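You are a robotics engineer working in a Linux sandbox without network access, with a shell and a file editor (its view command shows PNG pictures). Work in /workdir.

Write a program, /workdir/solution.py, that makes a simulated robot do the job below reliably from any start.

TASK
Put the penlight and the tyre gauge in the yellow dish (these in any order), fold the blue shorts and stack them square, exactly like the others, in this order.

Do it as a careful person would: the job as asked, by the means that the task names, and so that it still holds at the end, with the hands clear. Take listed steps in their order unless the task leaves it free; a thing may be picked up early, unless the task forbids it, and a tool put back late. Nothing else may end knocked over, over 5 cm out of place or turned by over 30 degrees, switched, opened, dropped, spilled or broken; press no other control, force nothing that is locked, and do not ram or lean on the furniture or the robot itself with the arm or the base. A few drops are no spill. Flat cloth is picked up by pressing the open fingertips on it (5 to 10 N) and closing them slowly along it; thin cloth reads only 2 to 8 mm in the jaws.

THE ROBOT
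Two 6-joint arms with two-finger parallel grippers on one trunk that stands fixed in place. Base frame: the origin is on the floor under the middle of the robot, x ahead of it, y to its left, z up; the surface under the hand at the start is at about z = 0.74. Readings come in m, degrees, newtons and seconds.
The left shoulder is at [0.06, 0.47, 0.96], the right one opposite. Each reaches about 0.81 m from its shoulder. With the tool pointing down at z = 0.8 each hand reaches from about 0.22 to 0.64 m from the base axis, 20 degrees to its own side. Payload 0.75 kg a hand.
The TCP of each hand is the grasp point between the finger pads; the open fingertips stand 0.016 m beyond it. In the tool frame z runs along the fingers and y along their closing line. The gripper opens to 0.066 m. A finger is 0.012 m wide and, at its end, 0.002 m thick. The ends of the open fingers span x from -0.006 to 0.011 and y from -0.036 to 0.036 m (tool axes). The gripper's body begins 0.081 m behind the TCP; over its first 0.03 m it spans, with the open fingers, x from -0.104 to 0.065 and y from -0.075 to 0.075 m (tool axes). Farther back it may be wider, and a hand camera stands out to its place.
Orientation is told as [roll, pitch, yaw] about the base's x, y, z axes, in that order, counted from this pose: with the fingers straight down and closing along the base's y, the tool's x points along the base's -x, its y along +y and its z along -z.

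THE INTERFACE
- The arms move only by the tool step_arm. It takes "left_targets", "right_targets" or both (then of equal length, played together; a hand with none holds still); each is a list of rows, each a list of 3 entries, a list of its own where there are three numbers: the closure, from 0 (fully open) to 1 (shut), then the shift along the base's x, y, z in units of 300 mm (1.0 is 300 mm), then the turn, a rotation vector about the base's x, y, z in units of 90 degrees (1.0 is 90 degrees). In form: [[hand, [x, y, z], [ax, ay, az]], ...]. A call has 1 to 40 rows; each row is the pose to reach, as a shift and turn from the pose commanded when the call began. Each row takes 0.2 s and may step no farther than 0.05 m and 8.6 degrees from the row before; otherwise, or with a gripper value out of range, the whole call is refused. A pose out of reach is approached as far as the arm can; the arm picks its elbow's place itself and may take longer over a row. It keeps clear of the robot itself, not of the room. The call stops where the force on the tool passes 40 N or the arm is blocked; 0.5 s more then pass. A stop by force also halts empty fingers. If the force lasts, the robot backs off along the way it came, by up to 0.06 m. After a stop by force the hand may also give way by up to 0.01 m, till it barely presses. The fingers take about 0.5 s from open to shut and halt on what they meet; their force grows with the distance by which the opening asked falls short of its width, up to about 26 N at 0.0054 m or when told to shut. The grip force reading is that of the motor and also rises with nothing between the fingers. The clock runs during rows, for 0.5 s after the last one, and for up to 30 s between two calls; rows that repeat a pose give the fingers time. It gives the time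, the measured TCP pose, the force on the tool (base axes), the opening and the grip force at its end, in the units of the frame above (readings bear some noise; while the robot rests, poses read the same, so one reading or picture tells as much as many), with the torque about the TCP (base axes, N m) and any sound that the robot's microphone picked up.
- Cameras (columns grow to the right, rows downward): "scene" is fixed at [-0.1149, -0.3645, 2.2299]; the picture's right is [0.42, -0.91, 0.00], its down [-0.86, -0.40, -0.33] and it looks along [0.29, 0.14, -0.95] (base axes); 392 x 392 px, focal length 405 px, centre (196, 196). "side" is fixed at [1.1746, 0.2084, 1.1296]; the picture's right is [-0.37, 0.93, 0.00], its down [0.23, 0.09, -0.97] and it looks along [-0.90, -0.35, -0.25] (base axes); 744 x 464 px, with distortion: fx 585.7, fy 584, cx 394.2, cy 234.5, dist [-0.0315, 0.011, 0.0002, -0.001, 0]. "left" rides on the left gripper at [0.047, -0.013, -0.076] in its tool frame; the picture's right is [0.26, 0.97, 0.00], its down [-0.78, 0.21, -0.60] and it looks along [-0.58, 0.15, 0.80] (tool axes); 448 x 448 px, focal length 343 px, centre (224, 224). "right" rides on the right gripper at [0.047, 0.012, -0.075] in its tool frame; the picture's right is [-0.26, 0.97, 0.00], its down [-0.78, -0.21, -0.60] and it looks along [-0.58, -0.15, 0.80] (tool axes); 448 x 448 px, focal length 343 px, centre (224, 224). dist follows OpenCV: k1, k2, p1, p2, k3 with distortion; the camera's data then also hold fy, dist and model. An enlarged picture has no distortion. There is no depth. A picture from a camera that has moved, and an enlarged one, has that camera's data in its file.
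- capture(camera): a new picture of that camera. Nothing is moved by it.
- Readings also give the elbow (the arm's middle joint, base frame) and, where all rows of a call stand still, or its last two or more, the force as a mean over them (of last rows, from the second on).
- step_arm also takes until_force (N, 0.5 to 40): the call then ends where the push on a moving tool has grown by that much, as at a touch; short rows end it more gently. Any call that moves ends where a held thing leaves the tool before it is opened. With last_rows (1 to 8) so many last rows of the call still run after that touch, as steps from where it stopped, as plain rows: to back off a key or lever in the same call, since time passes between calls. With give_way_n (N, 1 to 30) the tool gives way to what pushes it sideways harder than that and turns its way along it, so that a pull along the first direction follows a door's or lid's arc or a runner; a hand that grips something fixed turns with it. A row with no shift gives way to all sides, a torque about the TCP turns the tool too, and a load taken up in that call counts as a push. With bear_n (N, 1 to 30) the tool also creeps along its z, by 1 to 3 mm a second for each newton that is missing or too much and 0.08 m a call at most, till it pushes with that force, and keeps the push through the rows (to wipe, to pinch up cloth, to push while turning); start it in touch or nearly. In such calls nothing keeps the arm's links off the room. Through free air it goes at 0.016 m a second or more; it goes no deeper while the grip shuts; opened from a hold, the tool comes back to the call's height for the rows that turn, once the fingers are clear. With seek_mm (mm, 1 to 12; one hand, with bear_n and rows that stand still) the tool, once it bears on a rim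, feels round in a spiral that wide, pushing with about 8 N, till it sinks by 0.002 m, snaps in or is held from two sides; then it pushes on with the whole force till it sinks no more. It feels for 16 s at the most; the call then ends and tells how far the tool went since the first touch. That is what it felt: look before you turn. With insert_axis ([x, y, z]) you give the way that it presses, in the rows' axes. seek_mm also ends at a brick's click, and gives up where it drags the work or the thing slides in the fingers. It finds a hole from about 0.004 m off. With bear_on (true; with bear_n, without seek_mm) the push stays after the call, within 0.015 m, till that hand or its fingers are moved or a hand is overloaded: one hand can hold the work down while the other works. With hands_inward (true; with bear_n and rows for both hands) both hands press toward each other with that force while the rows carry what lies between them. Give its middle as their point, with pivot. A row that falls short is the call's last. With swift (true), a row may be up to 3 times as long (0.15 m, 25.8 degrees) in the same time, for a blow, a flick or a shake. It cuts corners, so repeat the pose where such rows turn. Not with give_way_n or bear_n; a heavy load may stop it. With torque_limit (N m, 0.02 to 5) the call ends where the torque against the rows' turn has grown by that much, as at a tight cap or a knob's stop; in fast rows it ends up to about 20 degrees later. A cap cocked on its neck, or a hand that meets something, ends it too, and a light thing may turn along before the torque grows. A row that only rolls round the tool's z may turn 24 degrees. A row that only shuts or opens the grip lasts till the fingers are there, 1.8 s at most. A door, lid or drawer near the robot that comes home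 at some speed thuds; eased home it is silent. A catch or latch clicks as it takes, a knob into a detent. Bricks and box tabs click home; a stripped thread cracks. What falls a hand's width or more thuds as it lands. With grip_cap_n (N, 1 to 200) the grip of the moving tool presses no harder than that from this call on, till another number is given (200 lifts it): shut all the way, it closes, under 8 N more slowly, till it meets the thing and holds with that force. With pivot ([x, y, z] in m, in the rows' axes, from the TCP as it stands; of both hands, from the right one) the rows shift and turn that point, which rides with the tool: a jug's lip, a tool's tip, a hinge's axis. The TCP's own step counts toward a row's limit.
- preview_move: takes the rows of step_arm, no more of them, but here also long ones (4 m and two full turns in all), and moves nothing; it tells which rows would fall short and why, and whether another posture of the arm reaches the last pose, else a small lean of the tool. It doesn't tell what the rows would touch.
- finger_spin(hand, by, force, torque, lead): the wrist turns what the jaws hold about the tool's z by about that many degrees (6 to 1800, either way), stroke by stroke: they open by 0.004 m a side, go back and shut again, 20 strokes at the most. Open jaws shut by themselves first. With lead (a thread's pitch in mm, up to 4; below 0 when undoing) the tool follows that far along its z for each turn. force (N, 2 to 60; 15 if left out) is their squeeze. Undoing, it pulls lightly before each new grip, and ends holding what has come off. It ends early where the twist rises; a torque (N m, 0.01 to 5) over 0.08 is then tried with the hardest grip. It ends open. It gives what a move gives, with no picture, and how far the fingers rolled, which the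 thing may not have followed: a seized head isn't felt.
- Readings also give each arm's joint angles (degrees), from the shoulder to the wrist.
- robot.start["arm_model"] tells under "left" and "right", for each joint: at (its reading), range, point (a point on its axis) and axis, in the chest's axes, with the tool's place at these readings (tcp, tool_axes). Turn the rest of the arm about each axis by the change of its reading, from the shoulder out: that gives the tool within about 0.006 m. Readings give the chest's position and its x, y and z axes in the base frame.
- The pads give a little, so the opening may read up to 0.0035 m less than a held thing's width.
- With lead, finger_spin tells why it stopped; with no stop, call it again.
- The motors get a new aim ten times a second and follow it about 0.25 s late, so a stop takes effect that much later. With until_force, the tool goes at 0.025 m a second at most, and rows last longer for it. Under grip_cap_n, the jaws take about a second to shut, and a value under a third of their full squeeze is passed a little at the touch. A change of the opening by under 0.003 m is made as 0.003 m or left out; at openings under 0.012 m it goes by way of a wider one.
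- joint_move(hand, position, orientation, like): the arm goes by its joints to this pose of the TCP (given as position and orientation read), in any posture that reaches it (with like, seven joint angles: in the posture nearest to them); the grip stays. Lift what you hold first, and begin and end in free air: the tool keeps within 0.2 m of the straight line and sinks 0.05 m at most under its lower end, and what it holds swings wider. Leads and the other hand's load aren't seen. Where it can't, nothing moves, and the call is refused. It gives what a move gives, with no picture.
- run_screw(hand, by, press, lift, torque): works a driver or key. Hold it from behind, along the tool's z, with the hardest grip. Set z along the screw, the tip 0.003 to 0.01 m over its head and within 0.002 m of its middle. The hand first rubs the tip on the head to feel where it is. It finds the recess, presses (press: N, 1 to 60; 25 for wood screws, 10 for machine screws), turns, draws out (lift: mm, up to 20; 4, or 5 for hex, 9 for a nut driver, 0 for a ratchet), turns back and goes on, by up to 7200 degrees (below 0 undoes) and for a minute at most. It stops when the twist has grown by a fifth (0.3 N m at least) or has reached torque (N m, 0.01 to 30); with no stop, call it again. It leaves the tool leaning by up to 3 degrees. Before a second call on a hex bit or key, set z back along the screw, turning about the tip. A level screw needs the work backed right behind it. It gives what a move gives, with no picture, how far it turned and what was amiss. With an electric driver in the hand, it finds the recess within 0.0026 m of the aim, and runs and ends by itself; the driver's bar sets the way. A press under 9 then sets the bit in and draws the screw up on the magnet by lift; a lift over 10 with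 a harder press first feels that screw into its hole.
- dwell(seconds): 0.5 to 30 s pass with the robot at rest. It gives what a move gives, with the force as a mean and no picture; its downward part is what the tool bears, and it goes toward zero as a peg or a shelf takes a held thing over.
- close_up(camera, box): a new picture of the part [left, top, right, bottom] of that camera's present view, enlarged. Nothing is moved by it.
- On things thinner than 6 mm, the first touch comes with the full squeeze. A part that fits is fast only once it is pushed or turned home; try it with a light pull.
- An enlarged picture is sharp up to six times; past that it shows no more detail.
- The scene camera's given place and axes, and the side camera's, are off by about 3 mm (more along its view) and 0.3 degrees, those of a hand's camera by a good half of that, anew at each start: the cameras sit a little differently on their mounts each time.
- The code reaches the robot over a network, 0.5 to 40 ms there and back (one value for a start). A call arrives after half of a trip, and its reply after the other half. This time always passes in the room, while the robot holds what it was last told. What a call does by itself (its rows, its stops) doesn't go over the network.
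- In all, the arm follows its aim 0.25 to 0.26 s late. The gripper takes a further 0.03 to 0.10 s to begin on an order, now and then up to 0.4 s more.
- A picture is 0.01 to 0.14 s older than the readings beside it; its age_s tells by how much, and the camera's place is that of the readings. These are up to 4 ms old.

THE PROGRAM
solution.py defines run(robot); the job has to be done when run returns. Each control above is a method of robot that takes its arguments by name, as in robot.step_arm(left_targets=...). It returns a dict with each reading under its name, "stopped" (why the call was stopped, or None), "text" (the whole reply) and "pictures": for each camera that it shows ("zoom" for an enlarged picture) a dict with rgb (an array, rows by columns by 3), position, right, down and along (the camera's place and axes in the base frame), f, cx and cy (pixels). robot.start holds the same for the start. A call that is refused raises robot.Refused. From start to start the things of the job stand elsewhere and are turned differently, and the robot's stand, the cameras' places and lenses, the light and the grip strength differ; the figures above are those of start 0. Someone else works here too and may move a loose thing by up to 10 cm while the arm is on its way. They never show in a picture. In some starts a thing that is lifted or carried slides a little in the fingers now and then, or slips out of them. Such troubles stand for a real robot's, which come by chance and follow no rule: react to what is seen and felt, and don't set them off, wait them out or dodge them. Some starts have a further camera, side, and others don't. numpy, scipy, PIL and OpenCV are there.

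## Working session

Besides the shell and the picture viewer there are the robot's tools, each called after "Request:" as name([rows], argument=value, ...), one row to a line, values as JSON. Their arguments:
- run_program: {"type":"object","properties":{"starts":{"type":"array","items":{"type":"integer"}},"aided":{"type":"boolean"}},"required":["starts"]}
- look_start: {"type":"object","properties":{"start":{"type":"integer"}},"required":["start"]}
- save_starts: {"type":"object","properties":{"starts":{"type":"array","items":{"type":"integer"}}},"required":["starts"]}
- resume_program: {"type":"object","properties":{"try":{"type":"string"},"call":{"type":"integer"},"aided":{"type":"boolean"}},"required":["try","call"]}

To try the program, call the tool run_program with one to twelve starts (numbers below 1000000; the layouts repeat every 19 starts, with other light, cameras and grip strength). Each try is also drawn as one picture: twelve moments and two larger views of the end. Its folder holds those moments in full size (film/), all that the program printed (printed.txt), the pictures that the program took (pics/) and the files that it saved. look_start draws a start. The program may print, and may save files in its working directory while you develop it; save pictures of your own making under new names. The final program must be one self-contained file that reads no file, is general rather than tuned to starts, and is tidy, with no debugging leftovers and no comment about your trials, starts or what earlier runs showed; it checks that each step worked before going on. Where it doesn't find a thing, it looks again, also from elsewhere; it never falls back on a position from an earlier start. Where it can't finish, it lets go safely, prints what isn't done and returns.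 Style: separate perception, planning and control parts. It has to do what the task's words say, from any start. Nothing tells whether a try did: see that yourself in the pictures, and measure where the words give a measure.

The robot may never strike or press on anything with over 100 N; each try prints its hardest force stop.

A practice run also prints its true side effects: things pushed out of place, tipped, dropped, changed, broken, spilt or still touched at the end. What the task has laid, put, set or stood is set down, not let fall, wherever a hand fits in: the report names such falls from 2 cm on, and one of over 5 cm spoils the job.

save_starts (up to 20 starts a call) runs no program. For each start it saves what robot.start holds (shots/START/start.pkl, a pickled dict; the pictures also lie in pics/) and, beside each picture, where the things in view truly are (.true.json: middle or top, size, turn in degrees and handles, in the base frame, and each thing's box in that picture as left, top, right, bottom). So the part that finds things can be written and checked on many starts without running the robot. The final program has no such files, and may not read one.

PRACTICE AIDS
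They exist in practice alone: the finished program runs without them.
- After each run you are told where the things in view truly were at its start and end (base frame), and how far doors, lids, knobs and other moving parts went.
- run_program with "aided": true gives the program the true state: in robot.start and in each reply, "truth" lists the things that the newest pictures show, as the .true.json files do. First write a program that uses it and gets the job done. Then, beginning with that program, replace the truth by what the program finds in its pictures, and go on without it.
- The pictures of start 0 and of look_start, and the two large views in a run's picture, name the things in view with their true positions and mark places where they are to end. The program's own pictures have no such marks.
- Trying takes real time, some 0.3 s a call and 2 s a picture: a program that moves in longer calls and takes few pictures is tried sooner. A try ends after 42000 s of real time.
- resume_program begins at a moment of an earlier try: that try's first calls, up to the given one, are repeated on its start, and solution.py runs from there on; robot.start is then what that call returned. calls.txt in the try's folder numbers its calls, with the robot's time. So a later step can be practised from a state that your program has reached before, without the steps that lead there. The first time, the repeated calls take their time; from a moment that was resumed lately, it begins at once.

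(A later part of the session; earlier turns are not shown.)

```bash
cd /workdir; wc -l src/*; cat dev/mk.sh dev/final.sh; cat src/a_geometry.py src/a_plans.py
```

```text
   320 src/a_geometry.py
   295 src/a_plans.py
   227 src/b_perception.py
   132 src/b_qcloth.py
   346 src/c_control.py
   249 src/d_things.py
   315 src/d_tshorts.py
   104 src/e_job.py
  1988 total
#!/bin/bash
cd /workdir; cat src/a_geometry.py src/a_plans.py src/b_*.py src/c_control.py src/d_*.py src/e_job.py dev/dbg.py dev/ids.py dev/$1 dev/wrap.py > solution.py; python3 -m py_compile solution.py
#!/bin/bash
cd /workdir; cat src/a_geometry.py src/a_plans.py src/b_*.py src/c_control.py src/d_*.py src/e_job.py > solution.py; python3 -m py_compile solution.py
"""Puts the penlight and the tyre gauge in the dish, then folds the shorts onto their pile."""
import re
from collections import namedtuple

import cv2
import numpy as np
from scipy import ndimage, optimize
from scipy.spatial.transform import Rotation

# ----------------------------------------------------------------------------
# Geometry
# ----------------------------------------------------------------------------

TABLE = 0.74
HANDS = ("left", "right")
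SIDE = {"left": 1.0, "right": -1.0}
SHOULDER = {"left": np.array([0.06, 0.47, 0.96]), "right": np.array([0.06, -0.47, 0.96])}
UPPER_ARM, FOREARM, WRIST = 0.306, 0.300, 0.200
FINGERTIP = 0.016
FULL_OPENING = 0.066
DOWN = np.diag([-1.0, 1.0, -1.0])
UP = np.array([0.0, 0.0, 1.0])

# Folded shorts, from the corner where both folds meet; the waistband lies ahead and the legs' ends to the right.
FOLDED = np.array([(0, 0), (0.272, 0), (0.272, -0.19), (0.198, -0.21), (0.198, -0.30), (0.04, -0.285), (0, -0.267)])
PILE_MIDDLE = np.array([0.13, -0.145])
PILE_TOP = TABLE + 0.032
LENGTH = 0.455
# Shorts halved lengthwise, from the waist end of the fold.
HALVED = np.array([(0, 0), (0.465, 0), (0.47, 0.275), (0.36, 0.28), (0.16, 0.245), (0.05, 0.19), (0, 0.185)])


class Setback(Exception):
    """A step could not be done as planned."""


def unit(vector):
    vector = np.asarray(vector, float)
    return vector / max(np.linalg.norm(vector), 1e-9)


def heading(vector):
    return float(np.degrees(np.arctan2(vector[1], vector[0])))


def direction(angle):
    return np.array([np.cos(np.radians(angle)), np.sin(np.radians(angle))])


def left_of(vector):
    return np.array([-vector[1], vector[0]])


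def wrapped(angle, period=360.0):
    return (angle + period / 2) % period - period / 2


def distance(a, b):
    return float(np.linalg.norm(np.asarray(a)[:2] - np.asarray(b)[:2]))


def at(point, z):
    return np.array([point[0], point[1], z], float)


def bearing(hand, point):
    """Direction in which the arm points when it reaches for this point."""
    return heading(np.asarray(point)[:2] - SHOULDER[hand][:2])


class Frame(namedtuple("Frame", "origin angle")):
    """A place and heading on the table; local points are (ahead, to the left)."""

    def world(self, points):
        ahead = direction(self.angle)
        return np.asarray(self.origin) + np.asarray(points, float) @ np.array([ahead, left_of(ahead)])

    def local(self, points):
        ahead = direction(self.angle)
        return (np.asarray(points, float)[..., :2] - self.origin) @ np.array([ahead, left_of(ahead)]).T


Box = namedtuple("Box", "frame length width")


def frame_between(points):
    """The frame midway between a left and a right point, headed across the line that joins them."""
    left, right = (points[hand][:2] for hand in HANDS)
    return Frame((left + right) / 2, heading(left - right) - 90)


def along_outline(corners, spacing=0.006):
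    """Points at even spacing round a polygon."""
    return np.vstack([np.linspace(a, b, max(int(distance(a, b) / spacing), 1), endpoint=False)
                      for a, b in zip(corners, np.roll(corners, -1, axis=0))])


def rectangle(length, width):
    return np.array([(-1, -1), (1, -1), (1, 1), (-1, 1)]) * (length / 2, width / 2)


def tool_axes(yaw, tilt=0.0, towards=0.0):
    """Tool turned by yaw, whose fingers then lean by tilt towards a heading. Takes arrays."""
    yaw, tilt, towards = np.radians(np.broadcast_arrays(yaw, tilt, towards))
    zero = np.zeros_like(yaw, float)
    lean = Rotation.from_rotvec(np.stack([tilt * np.sin(towards), -tilt * np.cos(towards), zero], -1))
    turn = Rotation.from_rotvec(np.stack([zero, zero, yaw], -1))
    return (lean * turn).as_matrix() @ DOWN


def yaw_of(axes):
    """The tool's turn about the vertical, apart from its lean."""
    _, _, z, w = Rotation.from_matrix(axes @ DOWN).as_quat()
    return wrapped(2 * np.degrees(np.arctan2(z, w)))


def tilt_of(axes):
    """How far the tool leans about its closing line."""
    return -np.degrees(np.arcsin(axes[2, 0]))


def hinge_of(axes):
    """The level direction across the closing line."""
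    hinge = np.cross(axes[..., 1], UP)
    return hinge / np.linalg.norm(hinge, axis=-1, keepdims=True)


def rolled_about_tips(position, axes, angle):
    """The tool's pose after one fingertip has been raised and the other lowered."""
    rolled = Rotation.from_rotvec(np.radians(angle) * hinge_of(axes)).as_matrix() @ axes
    return position + FINGERTIP * (axes - rolled)[..., 2], rolled


def angle_between(axes, other):
    trace = np.sum(axes * other, axis=(-1, -2))
    return np.degrees(np.arccos(np.clip((trace - 1) / 2, -1, 1)))


# ----------------------------------------------------------------------------
# Planning: poses that the arms can take
# ----------------------------------------------------------------------------

Goal = namedtuple("Goal", "position axes closure", defaults=(None, None, None))
Posture = namedtuple("Posture", "slack roll elbow wrist")

# Balls (x, y, z, radius in the tool frame) that enclose a gripper.
GRIPPER_BALLS = np.array([
    [0, 0, -0.01, 0.030], [0, 0, -0.05, 0.040], [0, 0.05, -0.095, 0.035], [0, -0.05, -0.095, 0.035],
    [0.04, 0, -0.095, 0.030], [-0.08, 0, -0.11, 0.040], [0, 0, -0.14, 0.050], [0, 0, -0.20, 0.050]])
BODY_CORNERS = np.array([(x, y, -0.081) for x, y in ((-0.104, 0.03), (-0.104, -0.03), (0.065, 0), (0, 0.075), (0, -0.075))])
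PLATFORM_EDGE = 0.185


def posture(hand, position, axes):
    """The arm's elbow and wrist at a tool pose, and how many degrees are left to its nearest limit."""
    wrist = np.asarray(position) - WRIST * axes[..., 2]
    offset = wrist - SHOULDER[hand]
    out, up = np.hypot(offset[..., 0], offset[..., 1]), offset[..., 2]
    stretch = np.hypot(out, up)
    cosine = (UPPER_ARM ** 2 + stretch ** 2 - FOREARM ** 2) / (2 * UPPER_ARM * stretch)
    upper = np.arctan2(out, up) - np.arccos(np.clip(cosine, -1, 1))
    fore = np.arctan2(out - UPPER_ARM * np.sin(upper), up - UPPER_ARM * np.cos(upper))
    radial = offset * [1, 1, 0] / out[..., None]
    across = np.cross(UP, radial)
    along = radial * np.sin(fore)[..., None] + UP * np.cos(fore)[..., None]
    local = np.stack([np.cross(across, along), across, along], -2) @ axes
    bend = np.degrees(np.arccos(np.clip(local[..., 2, 2], -1, 1)))
    twist = np.degrees(np.arctan2(local[..., 1, 2], local[..., 0, 2]))
    roll = np.degrees(np.arctan2(local[..., 2, 1], -local[..., 2, 0]))
    shoulder = np.degrees(upper) - 11.3
    slack = np.min([(0.603 - stretch) / 0.002, 70 - shoulder, 175 - np.degrees(fore) + shoulder,
                    126 - bend, bend - 12, 110 - np.abs(twist), 168 - np.abs(roll)], axis=0)
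    elbow = SHOULDER[hand] + UPPER_ARM * (radial * np.sin(upper)[..., None] + UP * np.cos(upper)[..., None])
    return Posture(slack, roll, elbow, wrist)


def arm_balls(hand, position, axes):
    _, _, elbow, wrist = posture(hand, position, axes)
    centres = [position + axes @ ball[:3] for ball in GRIPPER_BALLS]
    centres += [wrist + share * (elbow - wrist) for share in (0.2, 0.4, 0.6, 0.8)]
    return np.stack(centres, -2), np.append(GRIPPER_BALLS[:, 3], [0.045] * 4)


def clearance(left_position, left_axes, right_position, right_axes):
    """Free space between the arms, for each left orientation (rows) and each right one (columns)."""
    left, radii = arm_balls("left", left_position, left_axes)
    right, _ = arm_balls("right", right_position, right_axes)
    gaps = np.linalg.norm(left[:, None, :, None] - right[None, :, None, :], axis=-1)
    return (gaps - radii[:, None] - radii).min(axis=(2, 3))


SHARES = (0.2, 0.4, 0.6, 0.8)
LEANS = np.array([(0, 0)] + [(tilt, towards) for tilt in range(5, 100, 5) for towards in range(0, 360, 15)], float)


def blend(start, end, share):
    """The pose a share of the way between two others."""
    turn = Rotation.from_matrix(end.axes @ start.axes.T).as_rotvec()
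    return Goal(start.position + share * (end.position - start.position),
                Rotation.from_rotvec(share * turn).as_matrix() @ start.axes)


def carry_options(hand, position, yaw, lean=(0.0, 0.0), before=None):
    """Orientations that reach a position in free air, with their costs."""
    turns = np.repeat([0.0, -15, 15, -35, 35], len(LEANS))
    leans = np.tile(LEANS, (5, 1))
    axes = tool_axes(yaw + turns, leans[:, 0], leans[:, 1])
    wanted = tool_axes(yaw, *lean)
    cost = angle_between(axes, wanted) + 0.5 * np.abs(turns)
    slack = posture(hand, position, axes).slack
    cost += 2.0 * np.clip(7 - slack, 0, None)
    if before is not None:
        cost += 0.25 * angle_between(axes, before.axes)
        on_the_way = [posture(hand, *blend(before, Goal(position, axes), share)[:2]).slack for share in SHARES]
        cost += 1.5 * np.clip(4 - np.min(on_the_way, axis=0), 0, 20)
    usable = (slack > 1) & (lowest_body_height(position, axes) > TABLE + 0.012)
    return axes[usable], cost[usable]


def body_corners(position, axes):
    """Corners of the gripper's body where it begins, behind the fingers."""
    return np.asarray(position)[..., None, :] + BODY_CORNERS @ np.swapaxes(axes, -1, -2)


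def lowest_body_height(position, axes):
    return body_corners(position, axes)[..., 2].min(axis=-1)


def pinch_options(hand, point, line, freedom, later_turn=0.0, tilt=0.0):
    """Orientations with level fingertips on a point, closing within freedom of a line, with their costs."""
    turns, flips, tilts = (grid.ravel() for grid in np.meshgrid(
        np.arange(-freedom, freedom + 1, 5.0), (0.0, 180.0), np.arange(-48, 49, 4.0)))
    yaws = line - 90 + turns + flips
    axes = tool_axes(yaws, tilts, yaws)
    tcp = np.asarray(point) - FINGERTIP * axes[..., 2]
    slack = np.min([posture(hand, tcp + rise * UP, axes).slack for rise in (-0.035, 0.07)], axis=0)
    cost = np.abs(turns) + 0.5 * np.abs(tilts - tilt) + 0.05 * np.abs(wrapped(yaws - bearing(hand, point)))
    rolled = [posture(hand, *rolled_about_tips(tcp - 0.02 * UP, axes, angle)).slack for angle in (-6, 6)]
    cost += 1.5 * np.clip(8 - slack, 0, None) + np.clip(2 - np.min(rolled, axis=0), 0, None)
    room = body_corners(tcp, axes)[..., 0].min(axis=-1) - PLATFORM_EDGE
    cost += 600 * np.clip(0.008 - room, 0, None) + 100 * (room < 0)
    usable = (slack > 1) & (lowest_body_height(tcp, axes) > point[2] + 0.012)
    usable &= np.abs(posture(hand, tcp, axes).roll - later_turn) < 165
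    return axes[usable], cost[usable]


def path_options(hand, points, way=None):
    """Orientations in which the fingertips can follow a path, with their costs; to push, they point the way."""
    leans = LEANS[LEANS[:, 0] <= 55]
    axes = tool_axes(np.mean([bearing(hand, point) for point in points]), leans[:, 0], leans[:, 1])
    tools = [point - FINGERTIP * axes[..., 2] for point in points]
    slack = np.min([posture(hand, tool + rise * UP, axes).slack for tool in tools for rise in (-0.02, 0.06)], axis=0)
    room = np.min([body_corners(tool, axes)[..., 0].min(axis=-1) for tool in tools], axis=0) - PLATFORM_EDGE
    body = body_corners(tools[0], axes) - points[0]
    usable = (slack > 1) & (room > 0) & (body[..., 2].min(axis=-1) > 0.012)
    cost = leans[:, 0]
    if way is not None:
        lead = np.degrees(np.arctan2(axes[:, :2, 2] @ way, -axes[:, 2, 2]))
        usable &= (lead > 12) & (body[..., 2].min(axis=-1) > 0.03) & ((body[..., :2] @ way < 0) | (body[..., 2] > 0.075)).all(axis=-1)
        cost = 0.2 * cost + np.clip(30 - lead, 0, None)
    return axes[usable], (cost + 3 * np.clip(8 - slack, 0, None))[usable]


def choose_orientations(positions, options, gap=0.02):
    """The cheapest orientation for each hand, such that the arms keep apart."""
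    for hand, (axes, _) in options.items():
        if not len(axes):
            raise Setback(f"the {hand} hand does not reach {np.round(positions[hand], 2)}")
    for stride in (1, 4, 16):
        best = {hand: np.argsort(cost)[:60 * stride:stride] for hand, (_, cost) in options.items()}
        left, right = (options[hand][0][best[hand]] for hand in HANDS)
        free = clearance(positions["left"], left, positions["right"], right)
        cost = options["left"][1][best["left"]][:, None] + options["right"][1][best["right"]]
        cost = cost + 400 * np.clip(2 * gap - free, 0, None) + np.where(free > gap, 0, np.inf)
        if np.isfinite(cost.min()):
            row, column = np.unravel_index(np.argmin(cost), cost.shape)
            return {"left": left[row], "right": right[column]}
    raise Setback("the hands would meet")


def arc(hand, start, end, bulge=0.0):
    """Points on the way between two others, round the shoulder."""
    radii, bearings = ([measure(point) for point in (start, end)] for measure in (
        lambda point: distance(point, SHOULDER[hand]), lambda point: bearing(hand, point)))
    return [SHOULDER[hand][:2] + (np.interp(share, (0, 1), radii) + bulge * np.sin(np.pi * share))
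            * direction(np.interp(share, (0, 1), bearings)) for share in SHARES]


def poses_along(hand, start, goal, points, height):
    """Poses that lead from one pose to another by way of points, at a height at least."""
    ends = (start, goal)
    bearings = [bearing(hand, pose.position) for pose in ends]
    rolls = [posture(hand, pose.position, pose.axes).roll for pose in ends]
    turn = wrapped(yaw_of(goal.axes) - yaw_of(start.axes))
    turn += 360 * np.round((bearings[1] - bearings[0] - rolls[1] + rolls[0] - turn) / 360)
    poses = []
    for share, point in zip(SHARES, points):
        position = at(point, max(height, np.interp(share, (0, 1), [pose.position[2] for pose in ends])))
        fingers = (1 - share) * start.axes[:, 2] + share * goal.axes[:, 2]
        lean = (np.degrees(np.arctan2(np.linalg.norm(fingers[:2]), -fingers[2])), heading(fingers))
        axes, cost = carry_options(hand, position, yaw_of(start.axes) + share * turn, lean)
        if not len(axes):
            raise Setback(f"the {hand} hand finds no way to {np.round(goal.position, 2)}")
        poses.append(Goal(position, axes[np.argmin(cost)], goal.closure))
    return poses + [goal._replace(position=at(goal.position, max(goal.position[2], height - 0.05))), goal]


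def free_ways(starts, goals):
    """Poses for each hand that has a goal, on a way that keeps clear of the other hand."""
    choices = []
    for height, bulge in ((0.16, 0.0), (0.17, -0.08), (0.10, 0.03), (0.08, 0.08)):
< truncated lines 326-338 >
... Planning: places for the rigid things
# ----------------------------------------------------------------------------

def touches(box, point, margin):
    return bool((np.abs(box.frame.local(point)) < np.array([box.length, box.width]) / 2 + margin).all())


def lies_in(thing, dish):
    ends = thing.frame.world([(-thing.length / 2, 0), (thing.length / 2, 0)])
    return all(touches(dish, end, -0.005) for end in ends)


def picking_hand(thing):
    return "right" if distance(thing.frame.origin, SHOULDER["right"]) < 0.595 else "left"


def relay_place(table, tray, neighbour):
    """A free place near the table's edge that both hands reach."""
    places = [np.array([max(table.near + x, 0.275), y]) for x in (0.06, 0.09, 0.12) for y in np.arange(-0.1, 0.06, 0.02)]

    def cost(place):
        crowding = 0.3 * (touches(tray, place, 0.06) + touches(neighbour, place, 0.06))
        return max(distance(place, SHOULDER["left"]), distance(place, SHOULDER["right"]) + 0.02) + crowding

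    return Frame(min(places, key=cost), 90.0)


def raking(point):
    """The path that rakes a thing out from under the robot's platform."""
    return at(point - (0.03, 0), TABLE + 0.006), at((0.265, point[1]), TABLE + 0.006)


def way_past(tray, start, end):
    """Points on the straight way between two others, drawn towards the robot where the tray stands in it."""
    points = [(start + share * (end - start))[:2] for share in SHARES]
    for point in points:
        while touches(tray, point, 0.05) and point[0] > 0.25:
            point[0] -= 0.01
    return points


def tray_aside(table, tray):
    """The nearest place for the tray that leaves room for the shorts and keeps them in the left hand's reach."""
    rim = Frame(np.zeros(2), tray.frame.angle).world(along_outline(rectangle(tray.length, tray.width), 0.02))
    steps = np.stack(np.meshgrid(np.arange(0, 0.36, 0.01), np.arange(0, 0.36, 0.01)), -1).reshape(-1, 2)
    places = tray.frame.origin + steps
    x, y = np.moveaxis(places[:, None] + rim, -1, 0)
    in_the_way = np.maximum(0.29 - y, np.minimum(0.43 - y, table.front + 0.33 - x)).max(axis=1)
    off_table = y.max(axis=1) - (table.left - 0.01)
    too_far = np.linalg.norm(places - SHOULDER["left"][:2], axis=1) - 0.725
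    cost = np.linalg.norm(steps, axis=1) + np.clip([5 * in_the_way, 20 * off_table, 20 * too_far], 0, None).sum(axis=0)
    return Frame(places[np.argmin(cost)], tray.frame.angle)


def tray_hold(tray, goal):
    """The place on a wall, and the heading across it, by which the tray slides to a goal with the least turning."""
    holds = [((-tray.length / 2, y), 0.0) for y in np.arange(-0.07, 0.071, 0.02)]
    holds += [((x, tray.width / 2), 90.0) for x in np.arange(-0.1, 0.101, 0.02)]
    across = left_of(unit(tray.frame.local(goal.origin)))

    def cost(hold):
        reach = max(distance(frame.world(hold[0]), SHOULDER["left"]) for frame in (tray.frame, goal))
        return abs(across @ hold[0]) + 0.2 * max(reach - 0.58, 0) + 5 * max(reach - 0.66, 0)

    return min(holds, key=cost)


def place_in_dish(dish, neighbour):
    """Where a thing goes in the dish's frame: beside its neighbour, if that lies there."""
    side = np.sign(dish.frame.local(neighbour.frame.origin)[1]) if lies_in(neighbour, dish) else 1.0
    return np.array([0.0, -0.017 * side])


# ----------------------------------------------------------------------------
# Planning: the cloth's way
# ----------------------------------------------------------------------------

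FAR_REACH = 0.71


def folding_line(dish):
    """How far to the left the shorts' centre line lies while they are spread out."""
    return float(np.clip(dish.frame.origin[1] + 0.40, -0.03, 0.05))


def leftmost_reach(x, reach=FAR_REACH):
    """How far to the left the right hand gets at this distance ahead."""
    return SHOULDER["right"][1] + np.sqrt(max(reach ** 2 - (x - SHOULDER["right"][0]) ** 2, 0))


def room_ahead(frame, half_span, reach):
    """How far ahead of a frame both hands get, side by side."""
    rooms = []
    for hand in HANDS:
        behind, aside = frame.local(SHOULDER[hand]) - (0, SIDE[hand] * half_span)
        rooms.append(behind + np.sqrt(max(reach ** 2 - aside ** 2, 0)))
    return min(rooms)


def reaching(hand, position, lean, twist=0.0):
    """A place for one hand, whose fingers lean the way the arm points."""
    return {hand: (position, bearing(hand, position) + twist, (lean, bearing(hand, position)))}


def two_handed(frame, half_span, stations, yaws, ground=TABLE):
    """Places for both hands, side by side, at stations (ahead, height) of a frame."""
    return [{hand: (at(frame.world((ahead, SIDE[hand] * half_span)), ground + height), yaws[hand] + frame.angle)
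             for hand in HANDS} for ahead, height in stations]


def likeliest_waist_end(tips, hold, shortest):
    """Of the corners on the table, the sharpest one about a waistband's length from a hold, and that length."""
    lengths = [np.linalg.norm(at(tip.point, TABLE + 0.01) - hold) for tip in tips]
    choices = [(tip, length) for tip, length in zip(tips, lengths) if shortest < length < 0.365
               and tip.point[0] > hold[0] + 0.04 and distance(tip.point, SHOULDER["right"]) < 0.72]
    return max(choices, key=lambda choice: choice[0].sharpness, default=(None, 0.0))


def outward_lay(hems, waist):
    """Stations that draw the hanging shorts away from the robot; what does not fit in between is laid in a pleat."""
    stations = [(hems, LENGTH + 0.07), (hems + 0.01, LENGTH - 0.01), (hems + 0.12, LENGTH - 0.055), (hems + 0.25, 0.30)]
    if waist - hems < LENGTH - 0.03:
        stations.append((waist - 0.22, 0.21))
    return stations + [(waist - 0.035, 0.055), (waist, 0.035)]


def cross_fold(widths):
    """How far from the waist the fold runs, and its slant, such that the legs' ends come out as wide as the pile's."""
    slant = np.clip(min((0.305 - width) / (2 * (along - 0.27)) for along, width in widths.items()), 0, 0.085)
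    return 0.268 - 0.06 * slant, slant


def inward_lay(drop, start):
    """Stations that brush the edge of hanging cloth over the ground and then draw it down towards the robot."""
    return [(start, drop + 0.07), (start - 0.015, drop + 0.015), (start - 0.09, drop - 0.03), (0.04, 0.06), (0.0, 0.03)]


def doubled_lay(start):
    """Like an inward lay, for shorts that hang from their cross fold: the shorter legs get a brushing of their own."""
    stations = inward_lay(0.265, start)
    touch = min(start - 0.115, 0.27)
    return stations[:3] + [(touch, 0.2), (touch - 0.085, 0.17)] + stations[3:]


# ----------------------------------------------------------------------------
# Planning: the pile's way
# ----------------------------------------------------------------------------

PILE_GYRATION = 0.125


def pile_offset(frame, goal):
    """How far the pile's outline is from where it should be."""
    return np.linalg.norm(frame.world(FOLDED) - goal.world(FOLDED), axis=1).max()


def pile_aside(table, pile, dish, line):
    """Where the pile leaves room for the shorts when they lie along a line."""
    if pile.world(FOLDED)[:, 1].max() < line - 0.30:
        return pile
    behind_dish = dish.frame.origin[0] + dish.width / 2 + 0.035
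    return Frame(np.array([max(pile.origin[0], behind_dish), max(line - 0.32, table.right + 0.30)]), 0.0)


def stacking_place(table, dish):
    """Where both hands reach over the pile, clear of the dish."""
    best, outline = np.array([max(table.near - 0.015, 0.26), -0.025, 12.0]), along_outline(FOLDED, 0.015)
    changes = sorted(np.ndindex(16, 5, 3), key=lambda change: np.dot(change, (1, 0.8, 1)))
    places = [Frame(np.array([x, y]), angle) for x, y, angle in best + np.array(changes) * (0.01, 0.01, 4)]
    return next((place for place in places if not any(touches(dish, point, 0.015) for point in place.world(outline))), places[0])


def waiting_place(table, stacking, half_span):
    """Where the hands set the folded shorts down while the pile is fetched."""
    return Frame(np.array([max(table.near + 0.05, 0.265), stacking.origin[1] + 0.335 - half_span]), stacking.angle - 7)


def pile_motions(angle, holds, paths, dish):
    """While points of the pile follow paths: its last headings, how errors of heading grow, and how far it shoves the dish."""
    holds, paths = holds @ (1, 1j), paths @ (1, 1j)
    arms = holds - PILE_MIDDLE @ (1, 1j)
    angles, growth = [np.radians(angle) + np.zeros(len(holds))], 0.0
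    for step in np.diff(paths).T:
        moment = step * np.conj(arms * np.exp(1j * angles[-1])) / (PILE_GYRATION ** 2 + np.abs(arms) ** 2)
        angles.append(angles[-1] + moment.imag)
        growth = growth - moment.real
    angles = np.stack(angles, axis=1)
    rim = dish.frame.world(along_outline(rectangle(dish.length, dish.width), 0.05)) @ (1, 1j)
    local = (rim - paths[..., None]) * np.exp(-1j * angles[..., None]) + holds[:, None, None]
    overlap = np.minimum(local.real + 0.02, 0.175 - np.abs(local.imag + 0.15)).max(axis=-1)
    return np.degrees(angles[:, -1]), np.exp(growth), overlap


def plan_drag(frame, goal, dish):
    """The path for a fingertip on the pile that brings it closest to a goal, past the dish."""
    spots = [(x, y) for x in np.arange(0.035, 0.24, 0.025) for y in -np.arange(0.035, 0.26, 0.025) if x < 0.17 or y > -0.16]
    bends = [(0.5, 0.0)] + [(share, bulge) for share in (0.15, 0.5, 0.85) for bulge in (0.04, 0.08, 0.14)]
    holds = np.repeat(spots, len(bends), axis=0)
    shares, bulges = np.tile(bends, (len(spots), 1)).T[..., None]
    starts, ends = frame.world(holds), goal.world(holds)
    vias = starts + shares * (ends - starts) + bulges * (1, 0)
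    paths = np.concatenate([np.linspace(starts, vias, 10, endpoint=False, axis=1), np.linspace(vias, ends, 11, axis=1)], axis=1)
    angles, growth, overlap = pile_motions(frame.angle, holds, paths, dish)
    shove = (overlap.max(axis=1) - overlap[:, [0, -1]].max(axis=1).clip(0, 0.02)).clip(0)
    reach = np.linalg.norm(paths - SHOULDER["right"][:2], axis=-1).max(axis=1)
    cost = np.abs(angles - goal.angle) + 2 * growth + 30 * bulges[:, 0] + 1500 * shove
    cost += 30 * (reach - 0.58).clip(0) + 3000 * (reach - FAR_REACH).clip(0)
    best = np.argmin(cost)
    return [starts[best], vias[best], ends[best]]


# The rectangle that the folded shorts have to fill, in the pile's frame.
STACK = Box(Frame(np.array([0.136, -0.153]), 0.0), 0.278, 0.314)


def overhang(points):
    """How far points in the pile's frame stand out beyond it."""
    return (np.abs(points - STACK.frame.origin) - (STACK.length / 2, STACK.width / 2)).max(axis=(-1, -2), initial=0.0)


Push = namedtuple("Push", "hand side hold start way length")
# Places on the pile's sides, each with the heading that leads into the pile.
PUSH_SPOTS = ([(x, 0, -90) for x in np.arange(0.03, 0.24, 0.025)] + [(0, -y, 0) for y in np.arange(0.045, 0.23, 0.025)]
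              + [(0.272, -y, 180) for y in (0.045, 0.095, 0.145)] + [(x, -0.29, 90) for x in (0.07, 0.1, 0.13, 0.16)])
PUSHES = np.array([(*spot, skew, length) for spot in PUSH_SPOTS for skew in (-15, 0, 15)
                   for length in (0.008, 0.018, 0.035, 0.06, 0.1, 0.15)])
PUSH_RUN_UP = 0.035
PUSH_HEIGHT = TABLE + 0.016


def wrist_reach(hand, points, headings):
    """How far from the shoulder the wrist has to be for pushes with the fingers pointing their way."""
    offsets = (points - SHOULDER[hand][:2]) @ (1, 1j)
    leans = headings + wrapped(np.angle(offsets, deg=True) - headings).clip(-65, 65)
    return np.abs(offsets - 0.135 * np.exp(1j * np.radians(leans)))


def turned(points, angles):
    products = points @ (1, 1j) * np.exp(1j * np.radians(angles))
    return np.stack([products.real, products.imag], axis=-1)


def pile_misses(origins, angles, goal):
    """How badly poses of the pile miss a goal; what lies beyond it is hard to draw back."""
    offsets = origins + turned(PILE_MIDDLE, angles) - goal.world(PILE_MIDDLE)
    gaps = np.linalg.norm(offsets, axis=-1)
    return gaps + 3 * (gaps - 0.015).clip(0, 0.04) + offsets[..., 0].clip(0) + 0.002 * np.abs(angles - goal.angle)


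def first_push(frame, goal, dish, barred, depth=8, breadth=80):
    """Searches for a series of pushes that takes the pile to a goal past the dish, and gives the first one's number or -1."""
    origins, angles, costs, firsts = frame.origin[None], np.array([frame.angle]), np.zeros(1), None
    ranking = [(pile_misses(*frame, goal) - 0.003, -1)]
    for _ in range(depth):
        states, moves = (grid.ravel() for grid in np.indices((len(angles), len(PUSHES))))
        holds, (sides, skews, lengths) = PUSHES[moves, :2], PUSHES[moves, 2:].T
        headings = angles[states] + sides + skews
        starts, ways = origins[states] + turned(holds, angles[states]), direction(headings).T
        run_ups, ends = starts - PUSH_RUN_UP * ways, starts + lengths[:, None] * ways
        reach = np.min([np.maximum(wrist_reach(hand, run_ups, headings), wrist_reach(hand, ends, headings)) for hand in HANDS], axis=0)
        angles, _, overlap = pile_motions(angles[states], holds, np.linspace(starts, ends, 5, axis=1), dish)
        origins, firsts = ends - turned(holds, angles), moves if firsts is None else firsts[states]
        misses = pile_misses(origins, angles, goal)
        costs = costs[states] + 0.003 + 0.03 * misses + 0.00005 * np.abs(skews) + 0.3 * (reach - 0.57).clip(0)
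        costs += 3 * (overlap[:, 1:].max(axis=1) + 0.12 * lengths - overlap[:, 0].clip(0.016)).clip(0)
        blocked = (np.abs(dish.frame.local(run_ups)) < np.array([dish.length, dish.width]) / 2 + 0.025).all(axis=1)
        blocked |= (reach > 0.585) | (run_ups[:, 0] - 0.03 * ways[:, 0] < PLATFORM_EDGE + 0.06)
        blocked |= origins[:, 0] < min(frame.origin[0], 0.26) - 0.02
        costs += 10 * (blocked | np.isin(firsts, barred))
        order = np.argsort(costs + misses)
        ranking.append(((costs + misses)[order[0]], firsts[order[0]]))
        cells = np.rint(np.column_stack([origins[order] / 0.035, angles[order] / 10])) @ (1, 1e3, 1e6)
        kept = order[np.sort(np.unique(cells, return_index=True)[1])[:breadth]]
        origins, angles, costs, firsts = origins[kept], angles[kept], costs[kept], firsts[kept]
    return min(ranking)[1]


def plan_push(frame, goal, dish):
    """The next push towards a goal that a hand can make, or None."""
    barred = []
    for _ in range(25):
        barred.append(first_push(frame, goal, dish, barred))
        if barred[-1] < 0:
            break
        x, y, side, skew, length = PUSHES[barred[-1]]
        start, way = frame.world((x, y)), direction(frame.angle + side + skew)
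        path = [at(start + step * way, PUSH_HEIGHT) for step in (-PUSH_RUN_UP, length)]
        costs = {hand: path_options(hand, path, way)[1].min(initial=np.inf) for hand in HANDS}
        hand = min(costs, key=costs.get)
        if np.isfinite(costs[hand]):
            return Push(hand, side, np.array([x, y]), start, way, length)
    return None
```

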